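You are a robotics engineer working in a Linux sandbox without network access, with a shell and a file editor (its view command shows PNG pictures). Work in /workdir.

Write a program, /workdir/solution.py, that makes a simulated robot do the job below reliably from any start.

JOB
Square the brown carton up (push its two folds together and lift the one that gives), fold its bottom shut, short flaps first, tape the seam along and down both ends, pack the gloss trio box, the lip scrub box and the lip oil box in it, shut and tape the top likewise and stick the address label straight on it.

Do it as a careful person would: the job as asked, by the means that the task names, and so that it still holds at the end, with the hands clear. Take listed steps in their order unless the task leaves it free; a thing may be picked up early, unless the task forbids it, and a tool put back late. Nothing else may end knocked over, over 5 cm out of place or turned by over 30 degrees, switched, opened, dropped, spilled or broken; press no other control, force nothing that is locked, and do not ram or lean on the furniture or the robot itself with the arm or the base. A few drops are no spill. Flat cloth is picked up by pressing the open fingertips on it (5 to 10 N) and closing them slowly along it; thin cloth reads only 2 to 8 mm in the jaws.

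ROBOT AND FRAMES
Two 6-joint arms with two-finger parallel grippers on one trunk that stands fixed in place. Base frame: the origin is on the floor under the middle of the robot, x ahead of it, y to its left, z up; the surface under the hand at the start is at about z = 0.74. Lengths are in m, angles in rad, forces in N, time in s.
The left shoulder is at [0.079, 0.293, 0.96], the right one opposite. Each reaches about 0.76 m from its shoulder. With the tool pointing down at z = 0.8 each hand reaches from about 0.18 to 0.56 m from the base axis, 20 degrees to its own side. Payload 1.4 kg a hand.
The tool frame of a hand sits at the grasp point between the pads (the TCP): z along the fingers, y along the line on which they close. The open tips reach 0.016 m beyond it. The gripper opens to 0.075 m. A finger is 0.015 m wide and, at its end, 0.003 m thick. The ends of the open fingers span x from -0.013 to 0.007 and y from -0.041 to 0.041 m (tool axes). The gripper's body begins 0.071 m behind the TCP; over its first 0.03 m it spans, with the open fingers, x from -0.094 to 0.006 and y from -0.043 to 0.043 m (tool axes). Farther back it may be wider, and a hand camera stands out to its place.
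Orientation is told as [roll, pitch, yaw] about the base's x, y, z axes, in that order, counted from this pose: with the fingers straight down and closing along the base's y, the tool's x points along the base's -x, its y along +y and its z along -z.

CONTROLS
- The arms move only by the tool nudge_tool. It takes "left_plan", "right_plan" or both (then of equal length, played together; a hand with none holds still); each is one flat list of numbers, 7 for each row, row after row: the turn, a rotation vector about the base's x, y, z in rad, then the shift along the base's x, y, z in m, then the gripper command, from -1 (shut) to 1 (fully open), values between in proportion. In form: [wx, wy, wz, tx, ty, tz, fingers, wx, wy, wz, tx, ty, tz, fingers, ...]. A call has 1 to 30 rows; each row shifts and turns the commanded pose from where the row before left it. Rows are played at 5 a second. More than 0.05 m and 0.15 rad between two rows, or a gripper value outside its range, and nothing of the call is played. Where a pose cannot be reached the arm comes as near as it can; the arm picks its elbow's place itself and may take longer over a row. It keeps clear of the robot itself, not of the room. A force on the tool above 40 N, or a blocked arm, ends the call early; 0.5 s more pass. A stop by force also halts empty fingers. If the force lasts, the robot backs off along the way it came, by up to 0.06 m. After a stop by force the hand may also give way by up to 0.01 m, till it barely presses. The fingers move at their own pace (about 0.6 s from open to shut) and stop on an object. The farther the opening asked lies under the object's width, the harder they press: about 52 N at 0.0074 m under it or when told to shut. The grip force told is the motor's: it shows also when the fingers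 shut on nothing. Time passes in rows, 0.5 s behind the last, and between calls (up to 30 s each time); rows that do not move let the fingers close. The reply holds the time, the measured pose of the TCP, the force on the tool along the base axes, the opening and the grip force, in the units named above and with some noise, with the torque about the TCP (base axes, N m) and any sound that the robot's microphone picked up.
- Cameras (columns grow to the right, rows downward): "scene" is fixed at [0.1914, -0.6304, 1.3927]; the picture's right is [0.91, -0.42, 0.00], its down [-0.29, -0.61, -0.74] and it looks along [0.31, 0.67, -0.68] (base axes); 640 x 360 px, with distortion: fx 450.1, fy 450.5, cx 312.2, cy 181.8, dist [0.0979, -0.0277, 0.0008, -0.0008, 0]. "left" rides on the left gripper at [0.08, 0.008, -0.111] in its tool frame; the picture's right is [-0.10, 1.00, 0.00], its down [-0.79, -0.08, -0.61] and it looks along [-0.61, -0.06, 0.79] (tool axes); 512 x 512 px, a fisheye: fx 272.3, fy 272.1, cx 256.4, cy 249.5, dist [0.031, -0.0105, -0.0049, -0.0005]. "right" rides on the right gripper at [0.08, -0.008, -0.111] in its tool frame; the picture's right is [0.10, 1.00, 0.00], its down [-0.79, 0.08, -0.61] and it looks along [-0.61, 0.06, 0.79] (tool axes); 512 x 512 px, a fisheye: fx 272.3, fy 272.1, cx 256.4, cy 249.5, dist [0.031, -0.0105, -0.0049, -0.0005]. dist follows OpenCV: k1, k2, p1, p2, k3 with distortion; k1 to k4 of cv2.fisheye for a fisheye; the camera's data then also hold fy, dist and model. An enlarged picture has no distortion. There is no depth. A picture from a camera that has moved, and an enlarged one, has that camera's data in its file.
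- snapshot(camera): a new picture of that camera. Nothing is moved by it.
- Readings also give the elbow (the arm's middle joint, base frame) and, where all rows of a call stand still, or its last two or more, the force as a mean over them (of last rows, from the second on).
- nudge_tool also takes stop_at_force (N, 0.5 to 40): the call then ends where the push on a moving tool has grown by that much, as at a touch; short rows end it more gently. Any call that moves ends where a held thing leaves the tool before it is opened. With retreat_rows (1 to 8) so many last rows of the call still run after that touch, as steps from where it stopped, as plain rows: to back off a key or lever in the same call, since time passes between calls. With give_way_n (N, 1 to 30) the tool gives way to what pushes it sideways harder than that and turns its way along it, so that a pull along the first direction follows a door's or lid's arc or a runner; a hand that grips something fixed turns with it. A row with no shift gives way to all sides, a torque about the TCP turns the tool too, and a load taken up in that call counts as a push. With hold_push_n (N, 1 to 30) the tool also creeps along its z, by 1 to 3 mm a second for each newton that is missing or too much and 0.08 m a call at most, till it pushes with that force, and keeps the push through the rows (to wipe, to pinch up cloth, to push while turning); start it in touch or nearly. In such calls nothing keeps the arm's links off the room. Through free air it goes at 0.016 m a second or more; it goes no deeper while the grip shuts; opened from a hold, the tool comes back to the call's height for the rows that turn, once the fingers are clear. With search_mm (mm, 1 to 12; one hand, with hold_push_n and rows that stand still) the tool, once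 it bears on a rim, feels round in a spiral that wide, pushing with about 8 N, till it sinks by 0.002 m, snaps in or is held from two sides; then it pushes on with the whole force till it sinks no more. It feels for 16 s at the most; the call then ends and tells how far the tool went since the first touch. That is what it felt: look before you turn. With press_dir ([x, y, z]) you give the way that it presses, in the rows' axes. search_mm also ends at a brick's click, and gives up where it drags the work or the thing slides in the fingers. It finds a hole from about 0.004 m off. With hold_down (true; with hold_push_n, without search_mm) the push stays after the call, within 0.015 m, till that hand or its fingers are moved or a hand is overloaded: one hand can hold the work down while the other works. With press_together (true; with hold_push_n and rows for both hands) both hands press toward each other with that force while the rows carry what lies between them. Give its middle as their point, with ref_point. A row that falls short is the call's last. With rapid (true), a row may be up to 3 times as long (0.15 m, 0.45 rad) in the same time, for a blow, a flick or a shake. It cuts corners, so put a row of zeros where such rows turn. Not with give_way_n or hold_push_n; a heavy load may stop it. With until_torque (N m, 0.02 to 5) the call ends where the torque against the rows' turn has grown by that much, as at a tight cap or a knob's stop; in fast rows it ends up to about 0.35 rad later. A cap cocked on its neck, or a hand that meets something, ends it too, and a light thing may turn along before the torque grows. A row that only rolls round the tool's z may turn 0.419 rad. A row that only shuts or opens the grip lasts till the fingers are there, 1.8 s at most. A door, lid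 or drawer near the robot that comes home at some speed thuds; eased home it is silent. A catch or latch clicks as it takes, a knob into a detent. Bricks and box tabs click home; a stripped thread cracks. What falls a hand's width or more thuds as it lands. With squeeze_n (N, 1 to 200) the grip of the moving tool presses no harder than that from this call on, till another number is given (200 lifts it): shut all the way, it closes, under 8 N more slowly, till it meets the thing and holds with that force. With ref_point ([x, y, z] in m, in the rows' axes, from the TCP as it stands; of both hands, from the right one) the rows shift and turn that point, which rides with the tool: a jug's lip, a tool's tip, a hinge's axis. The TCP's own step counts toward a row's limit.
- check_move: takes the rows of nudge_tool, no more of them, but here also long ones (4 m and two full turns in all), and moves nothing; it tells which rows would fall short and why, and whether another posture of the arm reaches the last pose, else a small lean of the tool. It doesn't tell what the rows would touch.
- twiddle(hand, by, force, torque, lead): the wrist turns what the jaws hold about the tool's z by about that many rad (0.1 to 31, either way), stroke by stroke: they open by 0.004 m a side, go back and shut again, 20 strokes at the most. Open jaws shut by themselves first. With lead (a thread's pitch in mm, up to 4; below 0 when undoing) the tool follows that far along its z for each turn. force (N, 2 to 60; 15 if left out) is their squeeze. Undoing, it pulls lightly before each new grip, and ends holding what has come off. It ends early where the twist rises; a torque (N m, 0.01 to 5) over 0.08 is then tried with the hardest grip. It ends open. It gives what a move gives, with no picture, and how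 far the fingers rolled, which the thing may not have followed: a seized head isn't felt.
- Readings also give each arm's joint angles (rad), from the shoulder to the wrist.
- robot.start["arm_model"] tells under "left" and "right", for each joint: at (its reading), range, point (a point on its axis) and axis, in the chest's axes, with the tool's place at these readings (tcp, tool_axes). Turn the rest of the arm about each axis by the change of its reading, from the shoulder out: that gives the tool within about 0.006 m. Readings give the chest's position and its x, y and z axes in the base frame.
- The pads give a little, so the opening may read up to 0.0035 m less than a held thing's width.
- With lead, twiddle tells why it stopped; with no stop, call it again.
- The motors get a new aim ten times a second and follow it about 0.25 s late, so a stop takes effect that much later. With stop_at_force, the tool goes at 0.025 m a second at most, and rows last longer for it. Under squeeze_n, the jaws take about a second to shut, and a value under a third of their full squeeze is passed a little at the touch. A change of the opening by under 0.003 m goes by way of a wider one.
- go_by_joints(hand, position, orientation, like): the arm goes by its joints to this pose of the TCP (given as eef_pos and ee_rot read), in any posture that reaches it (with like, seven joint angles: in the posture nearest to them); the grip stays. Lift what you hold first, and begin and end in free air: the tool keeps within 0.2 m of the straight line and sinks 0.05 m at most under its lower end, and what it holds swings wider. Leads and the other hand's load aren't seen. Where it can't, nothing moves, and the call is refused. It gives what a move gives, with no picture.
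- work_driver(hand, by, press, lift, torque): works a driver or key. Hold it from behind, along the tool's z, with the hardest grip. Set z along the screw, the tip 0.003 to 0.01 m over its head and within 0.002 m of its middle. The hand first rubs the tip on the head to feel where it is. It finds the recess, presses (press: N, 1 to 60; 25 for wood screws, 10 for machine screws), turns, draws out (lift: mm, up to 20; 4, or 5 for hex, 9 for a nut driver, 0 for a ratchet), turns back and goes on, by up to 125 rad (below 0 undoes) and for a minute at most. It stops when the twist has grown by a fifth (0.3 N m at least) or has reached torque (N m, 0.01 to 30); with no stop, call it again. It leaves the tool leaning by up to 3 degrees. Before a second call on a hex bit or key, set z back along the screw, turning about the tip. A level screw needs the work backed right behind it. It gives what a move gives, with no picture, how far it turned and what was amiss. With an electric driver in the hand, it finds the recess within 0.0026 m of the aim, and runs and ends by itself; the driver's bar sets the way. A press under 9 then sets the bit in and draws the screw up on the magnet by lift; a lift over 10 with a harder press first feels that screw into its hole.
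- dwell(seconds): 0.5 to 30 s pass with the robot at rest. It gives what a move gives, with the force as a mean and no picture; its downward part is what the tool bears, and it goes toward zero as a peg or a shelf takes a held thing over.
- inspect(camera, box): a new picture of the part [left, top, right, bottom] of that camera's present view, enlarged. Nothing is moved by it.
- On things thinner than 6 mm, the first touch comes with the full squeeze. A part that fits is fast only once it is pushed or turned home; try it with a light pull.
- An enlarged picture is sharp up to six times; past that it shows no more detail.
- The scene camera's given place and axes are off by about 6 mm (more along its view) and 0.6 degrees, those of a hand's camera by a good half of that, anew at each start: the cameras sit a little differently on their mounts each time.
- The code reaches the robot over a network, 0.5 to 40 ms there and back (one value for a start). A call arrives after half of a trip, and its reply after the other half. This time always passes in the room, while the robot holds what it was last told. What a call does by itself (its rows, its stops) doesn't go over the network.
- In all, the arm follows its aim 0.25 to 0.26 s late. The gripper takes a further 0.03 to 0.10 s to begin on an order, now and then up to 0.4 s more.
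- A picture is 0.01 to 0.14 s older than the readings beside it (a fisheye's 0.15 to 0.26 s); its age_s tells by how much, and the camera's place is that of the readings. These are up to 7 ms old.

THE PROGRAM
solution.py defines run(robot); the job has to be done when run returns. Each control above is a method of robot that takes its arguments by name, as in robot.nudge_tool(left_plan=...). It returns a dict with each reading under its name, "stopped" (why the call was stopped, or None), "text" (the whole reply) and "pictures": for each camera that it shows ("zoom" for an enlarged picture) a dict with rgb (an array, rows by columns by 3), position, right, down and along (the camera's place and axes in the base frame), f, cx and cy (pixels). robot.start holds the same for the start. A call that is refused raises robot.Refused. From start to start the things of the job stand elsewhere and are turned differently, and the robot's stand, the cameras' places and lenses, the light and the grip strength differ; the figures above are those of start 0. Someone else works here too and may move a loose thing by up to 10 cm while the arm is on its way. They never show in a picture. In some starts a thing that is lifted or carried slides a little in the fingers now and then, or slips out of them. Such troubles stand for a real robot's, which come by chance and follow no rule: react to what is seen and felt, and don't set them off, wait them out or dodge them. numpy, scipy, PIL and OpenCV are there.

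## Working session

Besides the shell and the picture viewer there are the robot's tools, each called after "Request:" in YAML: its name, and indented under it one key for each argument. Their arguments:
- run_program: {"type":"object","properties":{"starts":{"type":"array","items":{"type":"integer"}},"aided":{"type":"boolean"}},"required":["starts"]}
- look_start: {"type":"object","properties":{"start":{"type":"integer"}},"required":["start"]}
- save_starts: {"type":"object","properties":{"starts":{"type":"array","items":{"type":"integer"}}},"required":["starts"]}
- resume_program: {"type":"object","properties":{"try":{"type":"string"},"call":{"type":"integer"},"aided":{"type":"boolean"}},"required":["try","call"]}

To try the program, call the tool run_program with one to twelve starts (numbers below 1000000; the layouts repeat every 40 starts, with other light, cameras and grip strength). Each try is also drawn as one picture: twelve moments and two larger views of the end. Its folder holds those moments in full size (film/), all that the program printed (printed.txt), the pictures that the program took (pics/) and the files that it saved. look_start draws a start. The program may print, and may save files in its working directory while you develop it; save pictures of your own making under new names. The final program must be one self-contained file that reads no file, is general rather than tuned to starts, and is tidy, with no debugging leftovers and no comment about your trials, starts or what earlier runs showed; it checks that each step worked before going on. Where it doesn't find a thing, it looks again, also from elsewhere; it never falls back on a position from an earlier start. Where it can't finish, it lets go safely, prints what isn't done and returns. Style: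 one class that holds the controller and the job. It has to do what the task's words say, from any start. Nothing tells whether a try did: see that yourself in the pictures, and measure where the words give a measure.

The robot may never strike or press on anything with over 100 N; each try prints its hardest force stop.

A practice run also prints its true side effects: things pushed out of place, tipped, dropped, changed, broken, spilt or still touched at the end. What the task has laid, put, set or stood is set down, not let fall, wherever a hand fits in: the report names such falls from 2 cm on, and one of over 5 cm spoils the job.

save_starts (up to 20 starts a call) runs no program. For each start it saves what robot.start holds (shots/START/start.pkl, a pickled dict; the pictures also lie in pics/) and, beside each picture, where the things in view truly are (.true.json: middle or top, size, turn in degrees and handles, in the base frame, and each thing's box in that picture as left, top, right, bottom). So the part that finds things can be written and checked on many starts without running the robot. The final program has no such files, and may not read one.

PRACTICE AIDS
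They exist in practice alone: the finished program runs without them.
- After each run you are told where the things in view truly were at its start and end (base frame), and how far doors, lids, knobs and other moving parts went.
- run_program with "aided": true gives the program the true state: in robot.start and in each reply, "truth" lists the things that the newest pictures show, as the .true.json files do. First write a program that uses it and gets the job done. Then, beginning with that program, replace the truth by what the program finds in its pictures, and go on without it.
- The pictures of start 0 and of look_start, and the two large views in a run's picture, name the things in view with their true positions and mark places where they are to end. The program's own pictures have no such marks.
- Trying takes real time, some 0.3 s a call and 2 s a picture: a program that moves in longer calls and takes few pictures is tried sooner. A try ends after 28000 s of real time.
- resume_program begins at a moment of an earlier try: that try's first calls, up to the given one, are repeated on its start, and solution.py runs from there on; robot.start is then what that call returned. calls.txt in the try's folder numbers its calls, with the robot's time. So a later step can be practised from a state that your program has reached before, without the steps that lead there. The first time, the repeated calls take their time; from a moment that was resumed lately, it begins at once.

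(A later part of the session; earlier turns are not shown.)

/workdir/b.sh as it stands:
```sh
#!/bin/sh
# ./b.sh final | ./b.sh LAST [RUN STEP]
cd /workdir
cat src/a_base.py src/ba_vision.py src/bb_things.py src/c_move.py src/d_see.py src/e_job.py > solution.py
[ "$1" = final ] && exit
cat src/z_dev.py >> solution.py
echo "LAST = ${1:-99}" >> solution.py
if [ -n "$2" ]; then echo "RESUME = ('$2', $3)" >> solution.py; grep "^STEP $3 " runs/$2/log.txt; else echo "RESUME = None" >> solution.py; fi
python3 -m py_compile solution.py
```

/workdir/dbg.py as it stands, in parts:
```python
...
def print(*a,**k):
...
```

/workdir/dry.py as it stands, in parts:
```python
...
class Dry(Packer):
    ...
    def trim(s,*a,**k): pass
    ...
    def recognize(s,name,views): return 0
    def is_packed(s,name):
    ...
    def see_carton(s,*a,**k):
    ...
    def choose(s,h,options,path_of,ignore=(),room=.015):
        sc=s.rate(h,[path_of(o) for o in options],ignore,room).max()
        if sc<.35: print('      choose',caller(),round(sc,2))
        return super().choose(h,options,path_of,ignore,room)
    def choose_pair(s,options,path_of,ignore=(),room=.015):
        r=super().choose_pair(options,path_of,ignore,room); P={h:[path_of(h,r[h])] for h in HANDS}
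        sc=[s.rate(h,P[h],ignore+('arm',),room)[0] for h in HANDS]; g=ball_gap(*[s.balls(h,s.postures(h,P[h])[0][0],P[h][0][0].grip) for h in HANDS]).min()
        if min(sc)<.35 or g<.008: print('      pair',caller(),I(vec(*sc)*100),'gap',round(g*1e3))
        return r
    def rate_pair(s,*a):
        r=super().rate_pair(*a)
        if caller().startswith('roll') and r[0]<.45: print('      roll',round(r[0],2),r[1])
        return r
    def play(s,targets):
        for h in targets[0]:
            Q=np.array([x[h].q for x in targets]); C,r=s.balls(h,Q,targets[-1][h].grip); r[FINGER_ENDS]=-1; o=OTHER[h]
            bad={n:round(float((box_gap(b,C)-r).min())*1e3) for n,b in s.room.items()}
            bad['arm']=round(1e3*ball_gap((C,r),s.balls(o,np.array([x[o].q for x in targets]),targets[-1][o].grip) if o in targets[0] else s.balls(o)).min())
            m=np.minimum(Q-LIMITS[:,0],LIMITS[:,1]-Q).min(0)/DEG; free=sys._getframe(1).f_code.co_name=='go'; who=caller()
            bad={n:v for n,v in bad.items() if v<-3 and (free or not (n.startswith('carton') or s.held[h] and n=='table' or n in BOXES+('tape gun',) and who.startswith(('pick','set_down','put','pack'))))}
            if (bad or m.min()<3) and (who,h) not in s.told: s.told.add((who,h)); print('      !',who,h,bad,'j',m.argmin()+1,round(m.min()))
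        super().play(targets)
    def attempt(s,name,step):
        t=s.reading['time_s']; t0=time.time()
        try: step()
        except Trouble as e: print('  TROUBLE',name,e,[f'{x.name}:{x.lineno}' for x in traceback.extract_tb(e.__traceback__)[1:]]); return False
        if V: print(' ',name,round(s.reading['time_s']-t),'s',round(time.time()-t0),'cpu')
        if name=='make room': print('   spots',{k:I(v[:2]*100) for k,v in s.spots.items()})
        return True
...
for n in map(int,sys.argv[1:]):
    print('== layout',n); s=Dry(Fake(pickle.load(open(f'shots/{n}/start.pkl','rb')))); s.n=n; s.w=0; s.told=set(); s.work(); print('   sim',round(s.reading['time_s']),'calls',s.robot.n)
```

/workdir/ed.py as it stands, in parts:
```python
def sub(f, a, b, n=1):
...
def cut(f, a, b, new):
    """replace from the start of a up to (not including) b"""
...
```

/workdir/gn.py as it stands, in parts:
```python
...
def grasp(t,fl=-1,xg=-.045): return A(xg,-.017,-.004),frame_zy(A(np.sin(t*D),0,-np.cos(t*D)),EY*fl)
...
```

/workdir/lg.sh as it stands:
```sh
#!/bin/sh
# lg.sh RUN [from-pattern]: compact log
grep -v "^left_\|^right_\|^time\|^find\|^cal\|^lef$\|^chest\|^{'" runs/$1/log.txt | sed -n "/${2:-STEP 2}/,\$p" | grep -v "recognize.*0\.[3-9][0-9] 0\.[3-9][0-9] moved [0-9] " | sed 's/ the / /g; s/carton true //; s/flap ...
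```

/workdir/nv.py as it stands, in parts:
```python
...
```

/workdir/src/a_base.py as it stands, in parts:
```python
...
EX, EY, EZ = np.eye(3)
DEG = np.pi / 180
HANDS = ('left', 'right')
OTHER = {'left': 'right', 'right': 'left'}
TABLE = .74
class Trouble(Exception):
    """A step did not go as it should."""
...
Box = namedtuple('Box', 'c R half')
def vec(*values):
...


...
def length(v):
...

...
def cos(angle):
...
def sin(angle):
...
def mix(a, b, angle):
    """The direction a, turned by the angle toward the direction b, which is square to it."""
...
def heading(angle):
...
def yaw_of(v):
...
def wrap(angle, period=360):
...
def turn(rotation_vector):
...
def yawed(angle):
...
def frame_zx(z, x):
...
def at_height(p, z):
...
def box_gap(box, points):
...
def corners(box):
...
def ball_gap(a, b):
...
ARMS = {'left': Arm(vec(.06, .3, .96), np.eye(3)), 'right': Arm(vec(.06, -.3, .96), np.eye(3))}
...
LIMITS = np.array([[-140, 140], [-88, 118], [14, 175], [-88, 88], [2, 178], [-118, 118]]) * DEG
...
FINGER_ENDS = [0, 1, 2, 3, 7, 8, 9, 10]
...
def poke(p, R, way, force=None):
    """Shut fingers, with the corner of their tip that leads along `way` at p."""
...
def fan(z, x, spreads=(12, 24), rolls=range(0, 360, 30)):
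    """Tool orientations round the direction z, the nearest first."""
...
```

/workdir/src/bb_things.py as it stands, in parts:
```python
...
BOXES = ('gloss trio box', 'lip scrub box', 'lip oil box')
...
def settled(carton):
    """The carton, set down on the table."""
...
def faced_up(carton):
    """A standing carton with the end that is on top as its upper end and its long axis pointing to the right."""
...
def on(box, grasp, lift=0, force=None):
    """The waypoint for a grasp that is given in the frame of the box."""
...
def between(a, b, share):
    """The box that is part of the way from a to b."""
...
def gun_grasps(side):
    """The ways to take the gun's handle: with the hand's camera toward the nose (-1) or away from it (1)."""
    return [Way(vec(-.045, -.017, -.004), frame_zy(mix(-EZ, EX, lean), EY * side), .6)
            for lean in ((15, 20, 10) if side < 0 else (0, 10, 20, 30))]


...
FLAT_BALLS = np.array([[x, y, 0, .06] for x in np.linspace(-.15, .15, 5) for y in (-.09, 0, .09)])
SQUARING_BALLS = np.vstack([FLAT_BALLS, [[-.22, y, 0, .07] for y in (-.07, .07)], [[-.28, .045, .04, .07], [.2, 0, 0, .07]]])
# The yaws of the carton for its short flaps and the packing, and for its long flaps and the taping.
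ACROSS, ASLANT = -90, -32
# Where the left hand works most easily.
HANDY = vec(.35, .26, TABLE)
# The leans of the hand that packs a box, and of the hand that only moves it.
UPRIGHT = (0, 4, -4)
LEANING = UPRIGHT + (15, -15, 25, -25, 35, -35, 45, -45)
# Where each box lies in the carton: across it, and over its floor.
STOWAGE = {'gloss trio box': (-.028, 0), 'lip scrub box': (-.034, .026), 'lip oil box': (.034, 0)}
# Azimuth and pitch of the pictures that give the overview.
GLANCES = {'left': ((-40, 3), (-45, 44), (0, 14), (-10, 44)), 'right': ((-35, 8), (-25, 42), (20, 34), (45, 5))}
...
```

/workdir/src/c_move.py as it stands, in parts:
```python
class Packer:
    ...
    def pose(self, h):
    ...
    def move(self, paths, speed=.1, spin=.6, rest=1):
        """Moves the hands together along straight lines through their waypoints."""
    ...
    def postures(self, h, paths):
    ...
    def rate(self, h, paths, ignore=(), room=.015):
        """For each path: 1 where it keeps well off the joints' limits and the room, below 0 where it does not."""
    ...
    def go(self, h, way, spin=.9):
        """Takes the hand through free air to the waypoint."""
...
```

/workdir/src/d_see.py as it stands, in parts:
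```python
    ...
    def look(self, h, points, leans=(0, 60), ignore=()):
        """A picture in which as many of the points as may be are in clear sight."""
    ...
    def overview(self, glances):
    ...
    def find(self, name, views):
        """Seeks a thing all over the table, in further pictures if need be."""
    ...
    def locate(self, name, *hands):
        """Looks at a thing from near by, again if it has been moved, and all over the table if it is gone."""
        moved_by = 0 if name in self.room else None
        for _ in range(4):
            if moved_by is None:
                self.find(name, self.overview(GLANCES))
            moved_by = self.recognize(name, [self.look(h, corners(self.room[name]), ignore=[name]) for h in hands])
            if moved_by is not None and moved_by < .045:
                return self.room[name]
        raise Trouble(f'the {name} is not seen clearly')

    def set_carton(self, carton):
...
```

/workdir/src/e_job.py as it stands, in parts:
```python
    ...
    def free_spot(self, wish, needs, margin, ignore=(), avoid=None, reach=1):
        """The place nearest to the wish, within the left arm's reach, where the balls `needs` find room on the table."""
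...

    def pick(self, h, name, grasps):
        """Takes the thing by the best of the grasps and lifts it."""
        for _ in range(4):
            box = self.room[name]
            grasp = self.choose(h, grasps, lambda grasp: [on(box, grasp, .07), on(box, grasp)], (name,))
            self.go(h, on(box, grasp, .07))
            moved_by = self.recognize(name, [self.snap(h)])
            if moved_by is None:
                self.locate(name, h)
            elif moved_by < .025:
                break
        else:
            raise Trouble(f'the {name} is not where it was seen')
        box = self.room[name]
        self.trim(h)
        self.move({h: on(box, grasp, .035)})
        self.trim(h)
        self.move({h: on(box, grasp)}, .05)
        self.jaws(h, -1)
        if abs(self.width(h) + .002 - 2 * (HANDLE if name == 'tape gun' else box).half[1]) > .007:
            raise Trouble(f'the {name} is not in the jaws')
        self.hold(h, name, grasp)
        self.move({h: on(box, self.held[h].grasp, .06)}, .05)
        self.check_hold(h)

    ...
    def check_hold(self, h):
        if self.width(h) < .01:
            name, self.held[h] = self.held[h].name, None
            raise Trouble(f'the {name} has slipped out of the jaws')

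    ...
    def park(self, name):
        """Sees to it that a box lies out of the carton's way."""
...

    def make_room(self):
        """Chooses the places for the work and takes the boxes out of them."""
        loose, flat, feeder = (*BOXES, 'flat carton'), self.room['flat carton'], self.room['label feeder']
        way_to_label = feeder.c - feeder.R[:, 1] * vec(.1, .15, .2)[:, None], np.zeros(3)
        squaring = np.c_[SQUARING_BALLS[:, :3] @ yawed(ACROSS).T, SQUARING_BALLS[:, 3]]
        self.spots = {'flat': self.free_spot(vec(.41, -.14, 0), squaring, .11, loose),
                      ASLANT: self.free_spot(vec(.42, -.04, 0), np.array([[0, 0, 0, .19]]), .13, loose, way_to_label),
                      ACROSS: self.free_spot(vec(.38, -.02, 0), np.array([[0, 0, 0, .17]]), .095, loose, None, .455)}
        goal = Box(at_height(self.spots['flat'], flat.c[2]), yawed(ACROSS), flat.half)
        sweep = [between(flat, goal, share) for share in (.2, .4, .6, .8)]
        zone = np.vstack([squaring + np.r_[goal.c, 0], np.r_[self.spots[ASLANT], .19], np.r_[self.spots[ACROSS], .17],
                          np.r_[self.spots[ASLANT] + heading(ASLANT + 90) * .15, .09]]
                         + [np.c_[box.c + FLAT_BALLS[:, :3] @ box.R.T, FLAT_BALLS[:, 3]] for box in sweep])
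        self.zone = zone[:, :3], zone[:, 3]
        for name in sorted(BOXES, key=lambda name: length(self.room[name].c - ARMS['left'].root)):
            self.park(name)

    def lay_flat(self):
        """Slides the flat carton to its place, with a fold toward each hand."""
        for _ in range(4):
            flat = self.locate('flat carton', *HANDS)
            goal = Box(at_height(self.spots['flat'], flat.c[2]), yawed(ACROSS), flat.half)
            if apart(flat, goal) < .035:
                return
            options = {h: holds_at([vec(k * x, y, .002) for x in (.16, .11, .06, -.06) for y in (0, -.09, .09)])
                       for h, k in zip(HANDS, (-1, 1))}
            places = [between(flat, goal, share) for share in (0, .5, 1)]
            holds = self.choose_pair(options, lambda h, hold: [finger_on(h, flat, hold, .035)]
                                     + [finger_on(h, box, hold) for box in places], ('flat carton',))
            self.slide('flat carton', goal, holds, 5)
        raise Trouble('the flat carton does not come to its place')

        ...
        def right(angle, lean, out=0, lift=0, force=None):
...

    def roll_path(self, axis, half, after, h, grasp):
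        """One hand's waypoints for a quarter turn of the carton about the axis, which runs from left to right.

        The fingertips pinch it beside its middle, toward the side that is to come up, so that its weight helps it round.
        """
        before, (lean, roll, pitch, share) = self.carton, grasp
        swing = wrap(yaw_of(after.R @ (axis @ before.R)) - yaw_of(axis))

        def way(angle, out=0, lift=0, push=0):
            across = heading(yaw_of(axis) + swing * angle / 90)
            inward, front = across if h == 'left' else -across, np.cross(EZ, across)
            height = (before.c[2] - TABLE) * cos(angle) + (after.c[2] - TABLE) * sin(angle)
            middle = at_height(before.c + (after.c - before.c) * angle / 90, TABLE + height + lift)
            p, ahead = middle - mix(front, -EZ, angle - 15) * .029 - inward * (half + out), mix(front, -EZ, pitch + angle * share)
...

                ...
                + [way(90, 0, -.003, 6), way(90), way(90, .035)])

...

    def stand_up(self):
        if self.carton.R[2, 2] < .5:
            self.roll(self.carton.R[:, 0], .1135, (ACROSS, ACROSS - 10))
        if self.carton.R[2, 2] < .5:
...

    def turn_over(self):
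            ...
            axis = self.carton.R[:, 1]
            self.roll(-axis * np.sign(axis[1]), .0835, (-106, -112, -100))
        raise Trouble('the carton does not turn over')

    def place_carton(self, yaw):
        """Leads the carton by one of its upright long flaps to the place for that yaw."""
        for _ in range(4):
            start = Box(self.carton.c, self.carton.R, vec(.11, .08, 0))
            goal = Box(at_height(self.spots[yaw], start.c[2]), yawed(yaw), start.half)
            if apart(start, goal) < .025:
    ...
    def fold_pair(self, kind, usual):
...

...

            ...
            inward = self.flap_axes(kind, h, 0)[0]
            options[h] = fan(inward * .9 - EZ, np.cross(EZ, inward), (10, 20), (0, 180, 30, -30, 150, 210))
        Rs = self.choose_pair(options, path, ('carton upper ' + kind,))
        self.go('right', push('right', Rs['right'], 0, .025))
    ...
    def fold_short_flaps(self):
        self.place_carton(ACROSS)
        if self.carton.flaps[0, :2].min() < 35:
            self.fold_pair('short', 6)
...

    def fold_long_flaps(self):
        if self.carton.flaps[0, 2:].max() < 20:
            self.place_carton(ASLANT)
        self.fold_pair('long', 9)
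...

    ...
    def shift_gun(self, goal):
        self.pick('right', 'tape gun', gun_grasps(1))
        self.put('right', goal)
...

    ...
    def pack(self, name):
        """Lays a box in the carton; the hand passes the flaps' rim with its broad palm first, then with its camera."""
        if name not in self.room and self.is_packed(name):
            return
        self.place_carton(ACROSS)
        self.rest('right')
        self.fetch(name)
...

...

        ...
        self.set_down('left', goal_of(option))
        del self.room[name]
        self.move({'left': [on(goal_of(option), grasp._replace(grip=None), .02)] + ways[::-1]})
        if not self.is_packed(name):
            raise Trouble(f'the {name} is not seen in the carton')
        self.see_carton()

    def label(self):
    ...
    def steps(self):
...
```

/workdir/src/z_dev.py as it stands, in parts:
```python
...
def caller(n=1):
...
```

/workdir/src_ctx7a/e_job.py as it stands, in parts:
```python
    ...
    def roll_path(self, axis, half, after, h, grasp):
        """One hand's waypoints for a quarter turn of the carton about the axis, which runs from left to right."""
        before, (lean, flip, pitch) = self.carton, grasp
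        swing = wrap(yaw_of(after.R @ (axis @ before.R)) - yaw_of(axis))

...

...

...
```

Request:
run_program:
  starts: [42,50]
  aided: true

```text
start 42: the program crashed; ended at 184 s after 98 calls; force stops 0; side effects: lip scrub box was let fall 5 cm into its place; picture: runs/051_start42/film.png
truly, at the start (base frame, m): gloss trio box middle [0.502, 0.077, 0.753], turned -14.0 degrees; brown carton inside top [0.423, -0.163, 0.823], turned -111.0 degrees; lip scrub box middle [0.272, 0.04, 0.76], turned -80.0 degrees; lip oil box middle [0.38, 0.081, 0.756], turned -100.0 degrees; address label middle [0.539, 0.219, 0.815], turned -78.0 degrees; brown carton back bottom flap middle [0.322, -0.296, 0.751], turned to 0.0 degrees (shut 90.0, open 0.0); brown carton front bottom flap middle [0.379, -0.146, 0.742], turned to 0.0 degrees (shut 90.0, open 0.0); brown carton right bottom flap middle [0.315, -0.325, 0.745], turned to -0.0 degrees (shut 90.0, open 0.0); brown carton left bottom flap middle [0.394, -0.12, 0.748], turned to 0.0 degrees (shut 90.0, open 0.0); brown carton back wall middle [0.407, -0.328, 0.751], turned to 178.0 degrees (shut 90.0, open 0.0); brown carton right wall middle [0.396, -0.357, 0.745], turned to 2.0 degrees (shut 90.0, open 0.0); brown carton left wall middle [0.475, -0.151, 0.748], turned to 2.0 degrees (shut 90.0, open 0.0); brown carton back top flap middle [0.492, -0.361, 0.751], turned to 0.0 degrees (shut 90.0, open 0.0); brown carton right top flap middle [0.478, -0.388, 0.745], turned to -0.0 degrees (shut 90.0, open 0.0); brown carton front top flap middle [0.55, -0.212, 0.742], turned to 0.0 degrees (shut 90.0, open 0.0); brown carton left top flap middle [0.557, -0.183, 0.748], turned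 to 0.0 degrees (shut 90.0, open 0.0)
truly, at the end (base frame, m): brown carton middle [0.465, -0.179, 0.742], turned -111.0 degrees; gloss trio box middle [0.502, 0.077, 0.753], turned -14.0 degrees; brown carton inside top [0.423, -0.163, 0.823], turned -111.0 degrees; lip scrub box middle [0.27, 0.041, 0.76], turned -80.0 degrees; lip oil box middle [0.38, 0.081, 0.756], turned -100.0 degrees; address label middle [0.539, 0.219, 0.815], turned -78.0 degrees; brown carton right bottom flap middle [0.315, -0.325, 0.745], turned to -0.0 degrees (shut 90.0, open 0.0); brown carton back bottom flap middle [0.322, -0.296, 0.751], turned to 0.0 degrees (shut 90.0, open 0.0); brown carton right wall middle [0.396, -0.357, 0.745], turned to 2.0 degrees (shut 90.0, open 0.0); brown carton back wall middle [0.407, -0.328, 0.751], turned to 178.0 degrees (shut 90.0, open 0.0); brown carton right top flap middle [0.478, -0.388, 0.745], turned to -0.0 degrees (shut 90.0, open 0.0); brown carton back top flap middle [0.492, -0.361, 0.751], turned to 0.0 degrees (shut 90.0, open 0.0); red tape gun middle [0.436, -0.572, 0.769], turned -4.0 degrees; label feeder middle [0.565, 0.224, 0.777], turned -78.0 degrees; brown carton front bottom flap middle [0.379, -0.146, 0.742], turned to 0.0 degrees (shut 90.0, open 0.0); brown carton left bottom flap middle [0.394, -0.12, 0.748], turned to 0.0 degrees (shut 90.0, open 0.0)
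truly, parts that move: brown carton back bottom flap turns from 90 (shut) to 0 (open) degrees: 0 at the start, 0 to 0 on the way, 0 at the end; brown carton front bottom flap turns from 90 (shut) to 0 (open) degrees: 0 at the start, 0 to 0 on the way, 0 at the end; brown carton right bottom flap turns from 90 (shut) to 0 (open) degrees: -0 at the start, -0 to -0 on the way, -0 at the end; brown carton left bottom flap turns from 90 (shut) to 0 (open) degrees: 0 at the start, 0 to 0 on the way, 0 at the end; brown carton back wall turns from 90 (shut) to 0 (open) degrees: 178 at the start, 178 to 178 on the way, 178 at the end; brown carton right wall turns from 90 (shut) to 0 (open) degrees: 2 at the start, 2 to 2 on the way, 2 at the end; brown carton left wall turns from 90 (shut) to 0 (open) degrees: 2 at the start, 2 to 2 on the way, 2 at the end; brown carton back top flap turns from 90 (shut) to 0 (open) degrees: 0 at the start, 0 to 0 on the way, 0 at the end
Trying to make room: a move was stopped (stopped in row 10 (left hand): the held thing left the tool; the commanded pose is now the measured one).
Traceback (most recent call last):
  File "solution.py", line 2017, in run
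    try: s.work()
         ~~~~~~^^
  File "solution.py", line 1854, in work
    while steps and self.attempt(*steps[0]):
                    ~~~~~~~~~~~~^^^^^^^^^^^
  File "solution.py", line 2008, in attempt
    r = super().attempt(name, logged)
  File "solution.py", line 1842, in attempt
    step()
    ~~~~^^
  File "solution.py", line 2006, in logged
    try: step()
         ~~~~^^
  File "solution.py", line 1329, in make_room
    for name in sorted(BOXES, key=lambda name: length(self.room[name].c - ARMS['left'].root)):
                ~~~~~~^^^^^^^^^^^^^^^^^^^^^^^^^^^^^^^^^^^^^^^^^^^^^^^^^^^^^^^^^^^^^^^^^^^^^^^
  File "solution.py", line 1329, in <lambda>
    for name in sorted(BOXES, key=lambda name: length(self.room[name].c - ARMS['left'].root)):
                                                      ~~~~~~~~~^^^^^^
KeyError: 'lip scrub box'

start 50: the program ran to its end; ended at 460 s after 202 calls; force stops 0; side effects: none; picture: runs/051_start50/film.png
truly, at the start (base frame, m): brown carton middle [0.389, -0.069, 0.742], turned -89.0 degrees; gloss trio box middle [0.301, 0.167, 0.753], turned -110.0 degrees; brown carton inside top [0.345, -0.07, 0.823], turned -89.0 degrees; lip scrub box middle [0.567, 0.394, 0.76], turned 127.0 degrees; lip oil box middle [0.407, 0.194, 0.756], turned -105.0 degrees; address label middle [0.583, 0.23, 0.815], turned -104.0 degrees; brown carton left bottom flap middle [0.301, -0.041, 0.748], turned to 0.0 degrees (shut 90.0, open 0.0); brown carton front bottom flap middle [0.298, -0.071, 0.742], turned to 0.0 degrees (shut 90.0, open 0.0); brown carton left wall middle [0.389, -0.039, 0.748], turned to 2.0 degrees (shut 90.0, open 0.0); brown carton back bottom flap middle [0.301, -0.231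, 0.751], turned to 0.0 degrees (shut 90.0, open 0.0); brown carton left top flap middle [0.476, -0.037, 0.748], turned to 0.0 degrees (shut 90.0, open 0.0); brown carton back wall middle [0.392, -0.229, 0.751], turned to 178.0 degrees (shut 90.0, open 0.0); brown carton front top flap middle [0.481, -0.067, 0.742], turned to 0.0 degrees (shut 90.0, open 0.0); brown carton right bottom flap middle [0.305, -0.261, 0.745], turned to -0.0 degrees (shut 90.0, open 0.0); label feeder middle [0.608, 0.223, 0.777], turned -104.0 degrees; brown carton right wall middle [0.393, -0.259, 0.745], turned to 2.0 degrees (shut 90.0, open 0.0)
truly, at the end (base frame, m): brown carton middle [0.319, -0.009, 0.871], turned -71.0 degrees; gloss trio box middle [0.332, 0.268, 0.753], turned -7.0 degrees; brown carton inside top [0.396, 0.017, 0.916], turned -71.0 degrees; lip scrub box middle [0.567, 0.394, 0.76], turned 127.0 degrees; lip oil box middle [0.338, 0.366, 0.756], turned 14.0 degrees; address label middle [0.583, 0.23, 0.815], turned -104.0 degrees; brown carton left bottom flap middle [0.365, 0.086, 0.959], turned to 1.2 degrees (shut 90.0, open 0.0); brown carton left wall middle [0.365, 0.087, 0.871], turned to 64.0 degrees (shut 90.0, open 0.0); brown carton front bottom flap middle [0.32, -0.009, 0.963], turned to 1.1 degrees (shut 90.0, open 0.0); red tape gun middle [0.429, -0.495, 0.769], turned 3.0 degrees; brown carton left top flap middle [0.365, 0.087, 0.784], turned to -0.0 degrees (shut 90.0, open 0.0); brown carton right bottom flap middle [0.435, -0.124, 0.959], turned to 1.1 degrees (shut 90.0, open 0.0); brown carton right wall middle [0.435, -0.125, 0.871], turned to 64.0 degrees (shut 90.0, open 0.0); brown carton back bottom flap middle [0.481, -0.028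, 0.963], turned to 0.2 degrees (shut 90.0, open 0.0); brown carton front top flap middle [0.319, -0.009, 0.78], turned to -0.1 degrees (shut 90.0, open 0.0); brown carton right top flap middle [0.435, -0.125, 0.784], turned to -0.1 degrees (shut 90.0, open 0.0)
truly, parts that move: brown carton left bottom flap turns from 90 (shut) to 0 (open) degrees: 0 at the start, 0 to 1.3 on the way, 1.2 at the end; brown carton front bottom flap turns from 90 (shut) to 0 (open) degrees: 0 at the start, 0 to 1.1 on the way, 1.1 at the end; brown carton left wall turns from 90 (shut) to 0 (open) degrees: 2 at the start, 2 to 135 on the way, 64 at the end; brown carton back bottom flap turns from 90 (shut) to 0 (open) degrees: 0 at the start, 0 to 0.2 on the way, 0.2 at the end; brown carton left top flap turns from 90 (shut) to 0 (open) degrees: 0 at the start, 0 to 0 on the way, -0 at the end; brown carton back wall turns from 90 (shut) to 0 (open) degrees: 178 at the start, 45 to 178 on the way, 116 at the end; brown carton front top flap turns from 90 (shut) to 0 (open) degrees: 0 at the start, -0.1 to 2.1 on the way, -0.1 at the end; brown carton right bottom flap turns from 90 (shut) to 0 (open) degrees: -0 at the start, -0 to 1.1 on the way, 1.1 at the end
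Trying to stand the carton bottom up: the carton does not stand up.
```

```bash
cd /workdir; ./lg.sh 051_start42 "STEP 1" 220 | head -12; tail -12 runs/051_start42/moves.txt | cut -c1-200; tail -14 runs/051_start42/calls.txt | cut -c1-160; echo; ./lg.sh 051_start50 "STEP 2" 220;  grep "roll:" runs/051_start50/moves.txt | cut -c1-260 | sed 's/ q[-0-9,]*//g; s/<stand_up:[0-9]*//; s/ bw=[0-9]*//; s/ rw=[0-9]*//'
```

```text
S1 84 t156
  #27 recognize lip scrub box 0.69 0.58 moved 11 err 1,0 -0.1 at 268,41 -80 locate:1115
STOP pick:1205<shift_box:1272 time_s: 176.1
TROUBLE a move was stopped (stopped in row 10 (left hand): held thing left tool; commanded pose is now measured one) ['make_room:1330', 'park:1283', 'shift_box:1272', 'pick:1205', 'move:775', 'play:1990', 'play:750']
Traceback (most recent call last):
  File "solution.py", line 2017, in run
    try: s.work()
         ~~~~~~^^
  File "solution.py", line 1854, in work
    while steps and self.attempt(*steps[0]):
                    ~~~~~~~~~~~~^^^^^^^^^^^
  File "solution.py", line 2008, in attempt
81 t152 rest:926<survey:1312 r:296,-411,1011 lag0,1,-1 F4,-3,3 w75 q-24,-4,101,70,91,0 bw=178
82 t155 locate:1115<survey:1313 l:529,260,899 lag5,3,-5 F-6,-2,-1 w75 q4,40,72,56,105,-51 bw=178
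STEP 1 make room call 84 t156 real 173
85 t161 locate:1115<park:1281 l:313,54,809 lag4,1,-6 F2,1,2 w75 q-34,42,93,56,103,-50 bw=178
88 t166 pick:1188<shift_box:1272 l:265,41,848 lag4,1,-2 F4,-5,-1 w75 q-55,28,100,53,92,24 bw=178
91 t169 pick:1198<shift_box:1272 l:271,37,816 lag0,2,-5 F0,0,2 w75 q-55,31,103,45,91,25 bw=178
92 t171 pick:1200<shift_box:1272 l:271,38,778 lag1,1,-2 F0,0,2 w75 q-55,36,105,39,91,25 bw=178
93 t173 pick:1201<shift_box:1272 l:271,38,777 lag1,0,-1 F0,-1,6 w51 q-55,36,105,39,90,25 bw=178
95 t178 withdraw:1830<work:1854 l:271,40,834 lag0,0,0 F1,0,-1 w12 q-55,30,101,50,91,26 bw=178
96 t179 withdraw:1830<work:1854 r:295,-410,1010 lag0,0,0 F0,-1,0 w75 q-23,-5,101,70,91,1 bw=178
97 t183 rest:926<withdraw:1837 l:320,278,1012 lag-1,-1,-2 F4,-2,1 w75 q-6,-7,103,69,90,0 bw=178
98 t184 rest:926<withdraw:1837 r:295,-410,1011 lag1,0,-1 F5,0,2 w75 q-24,-6,102,69,91,1 bw=178
85 160.8 s nudge_tool
86 161.8 s dwell
87 161.8 s snapshot
88 166.3 s nudge_tool
89 167.3 s dwell
90 167.3 s snapshot
91 169.1 s nudge_tool
92 171.1 s nudge_tool
93 172.8 s nudge_tool
94 176.1 s nudge_tool
95 177.8 s nudge_tool
96 179.4 s nudge_tool
97 182.8 s nudge_tool
98 183.7 s nudge_tool

S2 126 t234
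  #37 386,-66,824 u-6,-100,0 skew 2 0,0,0,0/0,0,0,0 | guess off 4,-3,0 0,0,4 | fit 0.52/4 err 4,2,0 0,0,0 -0 0,2,0,2 square:1398
S3 154 t300
  #41 302,-35,823 u3,-100,0 skew 7 0,1,0,1/0,0,0,0 | guess off 78,15,47 -1,90,-1 | fit 0.54/30 err 1,-1,0 0,0,0 0 3,-1,0,1 roll:1446
TROUBLE carton does not stand up ['stand_up:1452']
  #43 302,-35,823 u3,-100,0 skew 7 0,1,0,1/0,0,0,1 | guess off 1,-1,0 0,0,0 | fit 0.55/6 err 2,-1,0 0,0,0 -1 4,-1,-3,6 work:1854
  #45 401,-30,871 u30,-95,0 skew 26 1,1,0,1/0,0,0,0 | guess off -21,10,-1 0,0,-18 | fit 0.58/27 err 5,-1,-1 0,0,0 -1 0,-2,-2,1 roll:1446
S4 197 t427
END call 202 t460
155 t310 roll:1440 l:373,108,842 lag-1,0,-1 F0,0,2 w0 lw=92
157 t320 roll:1440 r:345,-236,838 lag6,6,3 F0,0,2 w0 lw=92
158 t321 roll:1444 l:371,81,823 lag0,1,-2 F0,1,3 w0 r:348,-208,822 lag4,2,0 F0,-1,3 w0 lw=92
159 t323 roll:1444 l:368,65,823 lag1,3,-1 F-3,8,1 w0 r:349,-191,823 lag3,-1,-2 F1,-7,-4 w0 lw=92
160 t326 roll:1444 l:369,109,914 lag2,1,7 F1,5,1 w0 r:366,-147,920 lag4,-2,2 F-4,-7,0 w0 lw=85
161 t328 roll:1444 l:371,109,898 lag0,1,2 F-1,5,3 w0 r:369,-148,901 lag1,-2,-1 F0,-6,2 w0 lw=84
162 t330 roll:1444 l:368,145,898 lag3,0,5 F0,-2,-2 w0 r:370,-185,903 lag0,0,0 F-4,2,1 w0 lw=83
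185 t402 roll:1440 l:269,123,841 lag2,9,1 F1,2,2 w0 lw=83
186 t406 roll:1440 r:270,-204,840 lag11,-3,1 F0,1,3 w0 lw=83
187 t408 roll:1444 l:271,105,820 lag1,2,2 F0,2,4 w0 r:280,-180,823 lag0,-1,-2 F0,0,3 w0 lw=83
188 t409 roll:1444 l:274,93,821 lag-1,-1,0 F-4,9,3 w0 r:280,-165,823 lag0,-2,-2 F3,-9,-3 w0 lw=83
189 t413 roll:1444 l:369,97,931 lag3,13,-10 F-5,1,-1 w0 r:367,-138,930 lag6,-12,-9 F-4,-1,0 w0 lw=61
190 t414 roll:1444 l:374,95,920 lag-2,16,-20 F0,0,4 w0 r:369,-137,917 lag3,-13,-17 F-1,-3,5 w0 lw=59
191 t417 roll:1444 l:371,145,910 lag1,-1,-6 F0,-2,-3 w0 r:371,-181,910 lag1,-3,-6 F-4,2,0 w0 lw=64
```

```bash
cd /workdir
python3 - <<'E'
from ed import *
cut('j','    def roll_path','    def stand_up','''    def roll_path(self, axis, half, squeeze, after, h, grasp):
        """One hand's waypoints for a quarter turn of the carton about the axis, which runs from left to right.

        The fingertips bear beside its middle, toward the side that is to come up, so that its weight helps it round.
        """
        before, (most, lean, flip, pitch) = self.carton, grasp
        swing = wrap(yaw_of(after.R @ (axis @ before.R)) - yaw_of(axis))

        def way(angle, out=0, lift=0, push=0):
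            across = heading(yaw_of(axis) + swing * angle / 90)
            inward, front = across if h == 'left' else -across, np.cross(EZ, across)
            height = (before.c[2] - TABLE) * cos(angle) + (after.c[2] - TABLE) * sin(angle)
            middle = at_height(before.c + (after.c - before.c) * angle / 90, TABLE + height + lift)
            ahead = mix(front, -EZ, pitch + min(angle, most))
            R = frame_zx(mix(inward, ahead, lean), -ahead * flip)
            return poke(middle - mix(front, -EZ, angle - 10) * .022 - inward * (half + out), R, inward, push * inward)._replace(grip=.1)

        return ([way(0, .04, .02), way(0, .015), way(0), way(0, push=squeeze)]
                + [way(angle, 0, .025, squeeze) for angle in range(0, 91, 15)] + [way(90, 0, .002, squeeze), way(90), way(90, .035)])

    def roll(self, axis, half, squeeze, yaws):
        """Takes the carton between both hands and tips it forward by a quarter turn; its axis ends at one of the yaws."""
        options, plans = {}, []
        for h in HANDS:
            grasps = list(product((90, 76, 62), (40, 47, 33, 54), (1, -1), (25, 15, 35, 5, 45, 55, 65)))
            scores = self.rate(h, [self.roll_path(axis, half, 0, self.carton, h, grasp)[2:3] for grasp in grasps], ('arm',), .01)
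            options[h] = [grasp for grasp, score in zip(grasps, scores) if score > min(.4, scores.max() - .2)]
        for yaw, spot in product(yaws, (self.spots['short flaps'], self.spots['long flaps'])):
            states = [settled(self.carton._replace(c=spot.c, R=yawed(yaw - yaw_of(axis)) @ turn(-axis * angle * DEG) @ self.carton.R))
                      for angle in (90, 0, 180)]
            path = partial(self.roll_path, axis, half, squeeze, states[0])
            plans.append((*self.rate_pair(options, path, ('carton',)), path, states))
            if plans[-1][0] > .4:
                break
        score, grasps, path, states = max(plans, key=lambda plan: plan[0])
        if score < -.4:
            raise Trouble('the hands find no way to turn the carton')
        paths = {h: path(h, grasps[h]) for h in HANDS}
        for h in HANDS:
            self.go(h, paths[h][0])
        for first, last, speed in ((1, 2, .1), (2, 4, .04), (4, 12, .15), (12, 14, .06)):
            for h in HANDS if first < 4 else ():
                self.trim(h)
            self.move({h: paths[h][first:last] for h in HANDS}, speed, .7)
        self.set_carton(faced_up(states[0]))
        self.see_carton([faced_up(state) for state in states[1:]], skew=2 if self.carton.flaps.max() > 60 else 10)

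''')
sub('j','.1135, (ACROSS, ACROSS - 10))','.1135, 3.5, (ACROSS, ACROSS - 10))')
sub('j','.0835, (-106, -112, -100))','.0835, 7, (-106, -112, -100))')
cut('j','    def make_room','    def lay_flat','''    def make_room(self):
        """Chooses the places for the work and takes the boxes out of them."""
        loose, flat, feeder = (*BOXES, 'flat carton'), self.room['flat carton'], self.room['label feeder']
        way_to_label = feeder.c - feeder.R[:, 1] * vec(.1, .15, .2)[:, None], np.zeros(3)
        for work, (wish, yaw, balls, margin, reach) in WORK.items():
            balls = np.c_[balls[:, :3] @ yawed(yaw).T, balls[:, 3]]
            wish = self.spots[wish].c if wish in WORK else vec(*wish, 0)
            spot = self.free_spot(wish, balls, margin, loose, way_to_label if work == 'long flaps' else None, reach)
            self.spots[work] = Box(at_height(spot, flat.c[2]), yawed(yaw), flat.half)
        zone = [(self.spots[work], WORK[work].balls) for work in WORK]
        zone += [(between(flat, self.spots['squaring'], share), FLAT_BALLS) for share in (.2, .4, .6, .8)]
        zone += [(self.spots['long flaps'], np.array([[0, .15, 0, .09]]))]
        self.zone = np.vstack([box.c + balls[:, :3] @ box.R.T for box, balls in zone]), np.hstack([balls[:, 3] for _, balls in zone])
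        for name in sorted(BOXES, key=lambda name: length(self.room[name].c - ARMS['left'].root)):
            self.park(name)

''')
sub('j',"""            flat = self.locate('flat carton', *HANDS)
            goal = Box(at_height(self.spots['flat'], flat.c[2]), yawed(ACROSS), flat.half)
""","""            flat, goal = self.locate('flat carton', *HANDS), self.spots['squaring']
""")
sub('j','''    def place_carton(self, yaw):
        """Leads the carton by one of its upright long flaps to the place for that yaw."""''','''    def place_carton(self, work):
        """Leads the carton by one of its upright long flaps to the place for that work."""''')
sub('j','goal = Box(at_height(self.spots[yaw], start.c[2]), yawed(yaw), start.half)','goal = Box(at_height(self.spots[work].c, start.c[2]), self.spots[work].R, start.half)')
sub('j',"""        self.place_carton(ACROSS)
        if self.carton.flaps""","""        self.place_carton('short flaps')
        if self.carton.flaps""")
sub('j',"self.place_carton(ASLANT)","self.place_carton('long flaps')")
sub('j',"""        if name not in self.room and self.is_packed(name):
            return
        self.place_carton(ACROSS)
""","""        if length(self.room[name].c - self.carton.c) < .15 and self.is_packed(name):
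            del self.room[name]
            return
        self.place_carton('packing')
""")
sub('j',"""        del self.room[name]
        self.move({'left': [on(goal_of""","""        self.move({'left': [on(goal_of""")
sub('j',"""is not seen in the carton')
""","""is not seen in the carton')
        del self.room[name]
""")
sub('j',"""            name, self.held[h] = self.held[h].name, None
""","""            (name, origin, grasp, _, _), (p, R) = self.held[h][:], self.pose(h)[:2]
            self.held[h] = None
            self.room[name] = Box(at_height(p - R @ grasp.R.T @ grasp.p, origin.c[2]), yawed(yaw_of(R @ grasp.R[0])), origin.half)
""")
sub('j',"self.held[h][:], self.pose","self.held[h], self.pose")
sub('s',"""        moved_by = 0 if name in self.room else None
        for _ in range(4):
            if moved_by is None:
                self.find(name, self.overview(GLANCES))
            moved_by = self.recognize(name, [self.look(h, corners(self.room[name]), ignore=[name]) for h in hands])
            if moved_by is not None and moved_by < .045:
""","""        for _ in range(4):
            moved_by = self.recognize(name, [self.look(h, corners(self.room[name]), ignore=[name]) for h in hands])
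            if moved_by is None:
                self.find(name, self.overview(GLANCES))
            elif moved_by < .045:
""")
sub('t','''# The yaws of the carton for its short flaps and the packing, and for its long flaps and the taping.
ACROSS, ASLANT = -90, -32
''','''ACROSS, ASLANT = -90, -32
# Where a kind of work is best done: a place or that of other work, the carton's yaw, balls that cover the room that it takes,
# the least distance from the table's edge, and the greatest from the left arm's root.
Work = namedtuple('Work', 'wish yaw balls margin reach')
WORK = {'squaring': Work((.41, -.14), ACROSS, SQUARING_BALLS, .11, 1),
        'short flaps': Work((.39, -.01), ACROSS, np.array([[0, 0, 0, .17]]), .095, 1),
        'long flaps': Work((.42, -.04), ASLANT, np.array([[0, 0, 0, .19]]), .13, 1),
        'packing': Work('short flaps', ACROSS, np.array([[x, y, 0, .06] for x in (-.075, .075) for y in (-.045, .045)]), .085, .445)}
''')
E
sed -i "s/print('   spots',{k:I(v\[:2\]\*100)/print('   spots',{k[:5]:I(v.c[:2]*100)/" dry.py; sed -i "s/if caller().startswith('roll') and r\[0\]<.45: print('      roll',round(r\[0\],2),r\[1\])/if caller().startswith('roll'): s.rolls=getattr(s,'rolls',[])+[r]/" dry.py
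python3 - <<'E'
s=open('/workdir/dry.py').read()
s=s.replace("    def play(s,targets):","    def roll(s,*a):\n        s.rolls=[]\n        try: super().roll(*a)\n        finally:\n            r=max(s.rolls,key=lambda r:r[0])\n            if r[0]<.4 or min(x[0] for x in r[1].values())<90: print('      roll',round(r[0],2),len(s.rolls),*r[1].values())\n    def play(s,targets):")
s=s.replace("print('   sim'","print('   sim'").replace("    def attempt(s,name,step):","    def work(s):\n        for x in s.steps():\n            if not s.attempt(*x): return\n    def attempt(s,name,step):")
open('/workdir/dry.py','w').write(s)
E
cat > dr.sh <<'E'
#!/bin/sh
# two dry runs in parallel: dr.sh "1 3" "6 9"
export OMP_NUM_THREADS=1; cd /workdir
timeout 560 python3 dry.py $1 > v/d1.txt 2>&1 &
timeout 560 python3 dry.py $2 > v/d2.txt 2>&1; wait; cat v/d1.txt v/d2.txt | cut -c1-190
E
chmod +x dr.sh; ./dr.sh "1 3 6 16" "9 13 15 29"
```

```text
== layout 1
   spots {'squar': '41,-14', 'short': '39,-1', 'long ': '42,-7', 'packi': '39,0'}
   slide flat carton 532,-250 -53 -> 410,-140 ['-16,0/25/0', '16,0/25/0'] {}
      roll 0.62 1 (62, 33, -1, 45) (76, 33, 1, 35)
      roll 0.51 1 (76, 47, 1, 15) (76, 40, -1, 65)
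      roll 0.54 1 (76, 47, 1, 25) (90, 33, -1, 65)
      ! put:1242 right {} j 3 0
      ! put:1244 right {} j 4 -1
   sim 1117 calls 447
== layout 3
   spots {'squar': '31,-23', 'short': '37,-12', 'long ': '42,-15', 'packi': '32,-6'}
   slide flat carton 467,-258 -63 -> 310,-230 ['-16,0/10/90', '16,0/10/0'] {'tape gun': -9}
      ! slide:1250 left {'arm': -9} j 4 14
  TROUBLE square the carton up the right arm cannot reach its place ['square:1380', 'go:887']
   sim 100 calls 36
== layout 6
   spots {'squar': '39,-17', 'short': '39,-1', 'long ': '35,-20', 'packi': '39,0'}
   slide flat carton 332,-288 -152 -> 390,-170 ['-16,0/38/90', '16,9/10/-90'] {'label feeder': -15}
      roll 0.5 1 (62, 33, -1, 45) (62, 40, 1, 35)
      ! roll:1446 right {'trunk': -9} j 3 12
      ! roll:1450 right {'trunk': -10} j 3 6
      roll -0.14 6 (62, 40, 1, 15) (90, 54, 1, 65)
      roll 0.35 6 (76, 40, 1, 25) (90, 33, -1, 65)
      choose shift_box:1283 -0.47
  TROUBLE pack the gloss trio box the left hand finds no room for its work ['<lambda>:1825', 'pack:1732', 'fetch:1298', 'shift_box:1283', 'choose:31', 'choose:828']
   sim 590 calls 229
== layout 16
   spots {'squar': '45,-14', 'short': '44,-1', 'long ': '47,-4', 'packi': '43,6'}
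   slide flat carton 515,-211 -114 -> 450,-140 ['-16,0/38/0', '16,0/10/0'] {}
      roll 0.71 1 (76, 33, 1, 35) (76, 40, 1, 25)
  TROUBLE fold the bottom's long flaps the two hands find no room for their work ['fold_long_flaps:1596', 'fold_pair:1535', 'choose_pair:33', 'choose_pair:849']
   sim 265 calls 100
== layout 9
      choose shift_box:1283 -0.44
  TROUBLE make room the left hand finds no room for its work ['make_room:1336', 'park:1290', 'shift_box:1283', 'choose:31', 'choose:828']
   sim 58 calls 25
== layout 13
   spots {'squar': '29,-13', 'short': '39,-4', 'long ': '42,-8', 'packi': '38,-1'}
   slide flat carton 301,-153 -121 -> 290,-130 ['-16,0/10/0', '16,0/-12/90'] {}
      roll 0.13 4 (62, 40, 1, 65) (62, 33, 1, 55)
      roll 0.48 3 (62, 40, -1, 15) (76, 40, -1, 65)
      ! roll:1450 left {'label feeder': -23} j 4 0
      roll -0.21 6 (62, 47, 1, 55) (90, 33, -1, 65)
   sim 1114 calls 446
== layout 15
   spots {'squar': '33,-17', 'short': '39,-8', 'long ': '42,-10', 'packi': '34,-4'}
   slide flat carton 298,-175 -110 -> 330,-170 ['-16,0/10/0', '16,0/-12/45'] {}
      roll 0.34 4 (62, 33, -1, 65) (62, 40, 1, 45)
      roll 0.44 3 (62, 40, -1, 15) (76, 40, -1, 65)
      ! roll:1450 left {'label feeder': -24} j 4 0
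      ! see_carton:17 left {} j 4 1
      roll -0.22 6 (90, 33, -1, 35) (62, 40, -1, 65)
   sim 1112 calls 444
== layout 29
   spots {'squar': '40,-19', 'short': '39,-1', 'long ': '42,-4', 'packi': '39,0'}
   slide flat carton 513,-220 -93 -> 400,-190 ['-16,0/25/45', '16,0/10/0'] {'leaflet': 5}
      roll 0.68 1 (62, 33, -1, 45) (62, 40, 1, 35)
      roll 0.6 1 (62, 54, 1, 25) (76, 40, -1, 65)
      roll 0.42 5 (76, 33, -1, 25) (76, 33, -1, 65)
   sim 1110 calls 437
```

```bash
cd /workdir; python3 - <<'E'
from ed import *
cut('j','        options, plans = {}, []\n','        score, grasps, path, states = max','''        options, plans = {}, []
        for h in HANDS:
            grasps = list(product((40, 47, 33, 54), (1, -1), (25, 15, 35, 5, 45, 55, 65)))
            scores = self.rate(h, [self.roll_path(axis, half, 0, 0, self.carton, h, grasp)[2:3] for grasp in grasps], ('arm',), .01)
            options[h] = [grasp for grasp, score in zip(grasps, scores) if score > min(.4, scores.max() - .2)]
        for most, yaw, spot in product((90, 77, 64), yaws, (self.spots['short flaps'], self.spots['long flaps'])):
            states = [settled(self.carton._replace(c=spot.c, R=yawed(yaw - yaw_of(axis)) @ turn(-axis * angle * DEG) @ self.carton.R))
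                      for angle in (90, 0, 180)]
            path = partial(self.roll_path, axis, half, squeeze, most, states[0])
            score, grasps = self.rate_pair(options, path, ('carton',))
            plans.append((score - (90 - most) * .005, grasps, path, states))
            if score > .25:
                break
''')
sub('j','def roll_path(self, axis, half, squeeze, after, h, grasp):','def roll_path(self, axis, half, squeeze, most, after, h, grasp):')
sub('j','before, (most, lean, flip, pitch) = self.carton, grasp','before, (lean, flip, pitch) = self.carton, grasp')
sub('j','''        The fingertips bear beside its middle, toward the side that is to come up, so that its weight helps it round.
''','''        The hand turns along by `most`. The fingertips bear beside the carton's middle, toward the side that is to come up,
        so that its weight helps it round.
''')
s=open('/workdir/dry.py').read()
s=s.replace("if r[0]<.4 or min(x[0] for x in r[1].values())<90: print","if r[0]<.25 or len(s.rolls)>3: print")
s=s.replace("""        if sc<.35: print('      choose',caller(),round(sc,2))""","""        if sc<.35: print('      choose',caller(),round(sc,2),s.why(h,[path_of(o) for o in options],ignore,room))""")
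s=s.replace("""        r=super().choose_pair(options,path_of,ignore,room); P=""","""        sc,r=super().rate_pair(options,path_of,ignore,room)
        if sc<-.1: print('      PAIR',caller(),round(sc,2),*[s.why(h,[path_of(h,o) for o in options[h]],ignore+('arm',),room) for h in HANDS])
        r=super().choose_pair(options,path_of,ignore,room); P=""")
s=s.replace("    def rate_pair(s,*a):","""    def why(s,h,paths,ignore,room):
        sc=s.rate(h,paths,ignore,room); i=sc.argmax(); q,m=s.postures(h,[paths[i]]); q=q[0]; C,r=s.balls(h,q,paths[0][0].grip); r[FINGER_ENDS]=-1
        g={n:round(float((box_gap(b,C)-r).min())*1e3) for n,b in s.room.items() if not n.startswith(ignore)}
        if 'arm' not in ignore: g['arm']=round(1e3*ball_gap((C,r),s.balls(OTHER[h])).min()-10)
        L=np.minimum(q-LIMITS[:,0],LIMITS[:,1]-q); k=np.unravel_index(L.argmin(),L.shape)
        return f"[{h[0]} {sc[i]:.2f} m{m.min()/DEG:.0f} j{k[1]+1}@{k[0]} {({n:v for n,v in g.items() if v<6})}]"
    def rate_pair(s,*a):""")
open('/workdir/dry.py','w').write(s)
E
./dr.sh "16 21" "27 33"; ./b.sh 99
```

```text
== layout 16
   spots {'squar': '45,-14', 'short': '44,-1', 'long ': '47,-4', 'packi': '43,6'}
   slide flat carton 515,-211 -114 -> 450,-140 ['-16,0/38/0', '16,0/10/0'] {}
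      PAIR fold_pair:1537 -0.93 [l -0.71 m-14 j4@3 {}] [r 1.00 m52 j4@0 {}]
  TROUBLE fold the bottom's long flaps the two hands find no room for their work ['fold_long_flaps:1598', 'fold_pair:1537', 'choose_pair:35', 'choose_pair:849']
   sim 267 calls 100
== layout 21
   spots {'squar': '41,-14', 'short': '39,-1', 'long ': '42,-8', 'packi': '39,0'}
   slide flat carton 477,-221 -126 -> 410,-140 ['-16,0/38/45', '16,0/10/0'] {}
   slide gloss trio box 665,297 100 -> 576,287 ['0,-1/25/90'] {}
   sim 1128 calls 451
== layout 27
   spots {'squar': '39,-14', 'short': '38,-2', 'long ': '42,-13', 'packi': '38,-1'}
   slide flat carton 445,-308 -83 -> 390,-140 ['-16,0/25/0', '16,0/10/0'] {}
      roll 0.42 5 (47, 1, 45) (40, 1, 35)
      PAIR fold_pair:1537 -0.22 [l -0.01 m-0 j3@3 {}] [r 1.00 m39 j4@0 {}]
      pair fold_pair:1537 -1,100 gap 105
      ! fold_pair:1557 left {} j 3 0
      ! fold_pair:1553 left {} j 3 0
      choose pick:1192 0.3 [r 0.30 m6 j6@0 {}]
      choose pick:1192 0.3 [r 0.30 m6 j6@0 {}]
   sim 1076 calls 424
== layout 33
   spots {'squar': '41,-14', 'short': '39,-1', 'long ': '42,-4', 'packi': '39,0'}
   slide flat carton 563,-230 -69 -> 410,-140 ['-16,0/25/45', '16,0/25/0'] {}
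  TROUBLE put the tape gun back the right arm cannot reach its place ['put_gun_back:1626', 'shift_gun:1607', 'put:19', 'put:1242', 'go:887']
   sim 1033 calls 426
```

```bash
cd /workdir; python3 - <<'E'
from ed import *
sub('j','''            options[h] = fan(inward * .9 - EZ, np.cross(EZ, inward), (10, 20), (0, 180, 30, -30, 150, 210))
''','''            along = np.cross(EZ, inward)
            away = along * np.sign(along @ (self.carton.c - ARMS[h].root))
            options[h] = [R for k in (0, .6, 1.2) for R in fan(inward * .9 + away * k - EZ, along, (13,), (0, 180, 30, -30, 150, 210))]
''')
sub('j','''    def pick(self, h, name, grasps):
        """Takes the thing by the best of the grasps and lifts it."""''','''    def pick(self, h, name, grasps, *goals):
        """Takes the thing by the grasp that suits it best, also at the goals, and lifts it."""''')
sub('j','''lambda grasp: [on(box, grasp, .07), on(box, grasp)], (name,))
            self.go''','''lambda grasp: [on(at, grasp, lift) for at in (box, *goals) for lift in (.06, 0)], (name,))
            self.go''')
sub('j',"self.pick('right', 'tape gun', gun_grasps(1))","self.pick('right', 'tape gun', gun_grasps(1), goal)")
sub('t','(0, 10, 20, 30))]','(0, 10, 20, 30, -10, 40))]')
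E
./dr.sh "16 6" "27 33"; ./b.sh 99
```

```text
== layout 16
   spots {'squar': '45,-14', 'short': '44,-1', 'long ': '47,-4', 'packi': '43,6'}
   slide flat carton 515,-211 -114 -> 450,-140 ['-16,0/38/0', '16,0/10/0'] {}
Traceback (most recent call last):
  File "/workdir/dry.py", line 76, in <module>
    print('== layout',n); s=Dry(Fake(pickle.load(open(f'shots/{n}/start.pkl','rb')))); s.n=n; s.w=0; s.told=set(); s.work(); print('   sim',round(s.reading['time_s']),'calls',s.robot.n)
                                                                                                                   ~~~~~~^^
  File "/workdir/dry.py", line 66, in work
    if not s.attempt(*x): return
           ~~~~~~~~~^^^^
  File "/workdir/dry.py", line 69, in attempt
    try: step()
         ~~~~^^
  File "ALL", line 1718, in tape
  File "ALL", line 1620, in take_gun
  File "ALL", line 1608, in shift_gun
TypeError: Dry.pick() takes 4 positional arguments but 5 were given
== layout 27
   spots {'squar': '39,-14', 'short': '38,-2', 'long ': '42,-13', 'packi': '38,-1'}
   slide flat carton 445,-308 -83 -> 390,-140 ['-16,0/25/0', '16,0/10/0'] {}
      roll 0.42 5 (47, 1, 45) (40, 1, 35)
      choose pick:1192 0.3 [r 0.30 m6 j6@0 {}]
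      choose pick:1192 0.3 [r 0.30 m6 j6@0 {}]
   sim 1044 calls 423
== layout 33
   spots {'squar': '41,-14', 'short': '39,-1', 'long ': '42,-4', 'packi': '39,0'}
   slide flat carton 563,-230 -69 -> 410,-140 ['-16,0/25/45', '16,0/25/0'] {}
Traceback (most recent call last):
  File "/workdir/dry.py", line 76, in <module>
    print('== layout',n); s=Dry(Fake(pickle.load(open(f'shots/{n}/start.pkl','rb')))); s.n=n; s.w=0; s.told=set(); s.work(); print('   sim',round(s.reading['time_s']),'calls',s.robot.n)
                                                                                                                   ~~~~~~^^
  File "/workdir/dry.py", line 66, in work
    if not s.attempt(*x): return
           ~~~~~~~~~^^^^
  File "/workdir/dry.py", line 69, in attempt
    try: step()
         ~~~~^^
  File "ALL", line 1718, in tape
  File "ALL", line 1620, in take_gun
  File "ALL", line 1608, in shift_gun
TypeError: Dry.pick() takes 4 positional arguments but 5 were given
```

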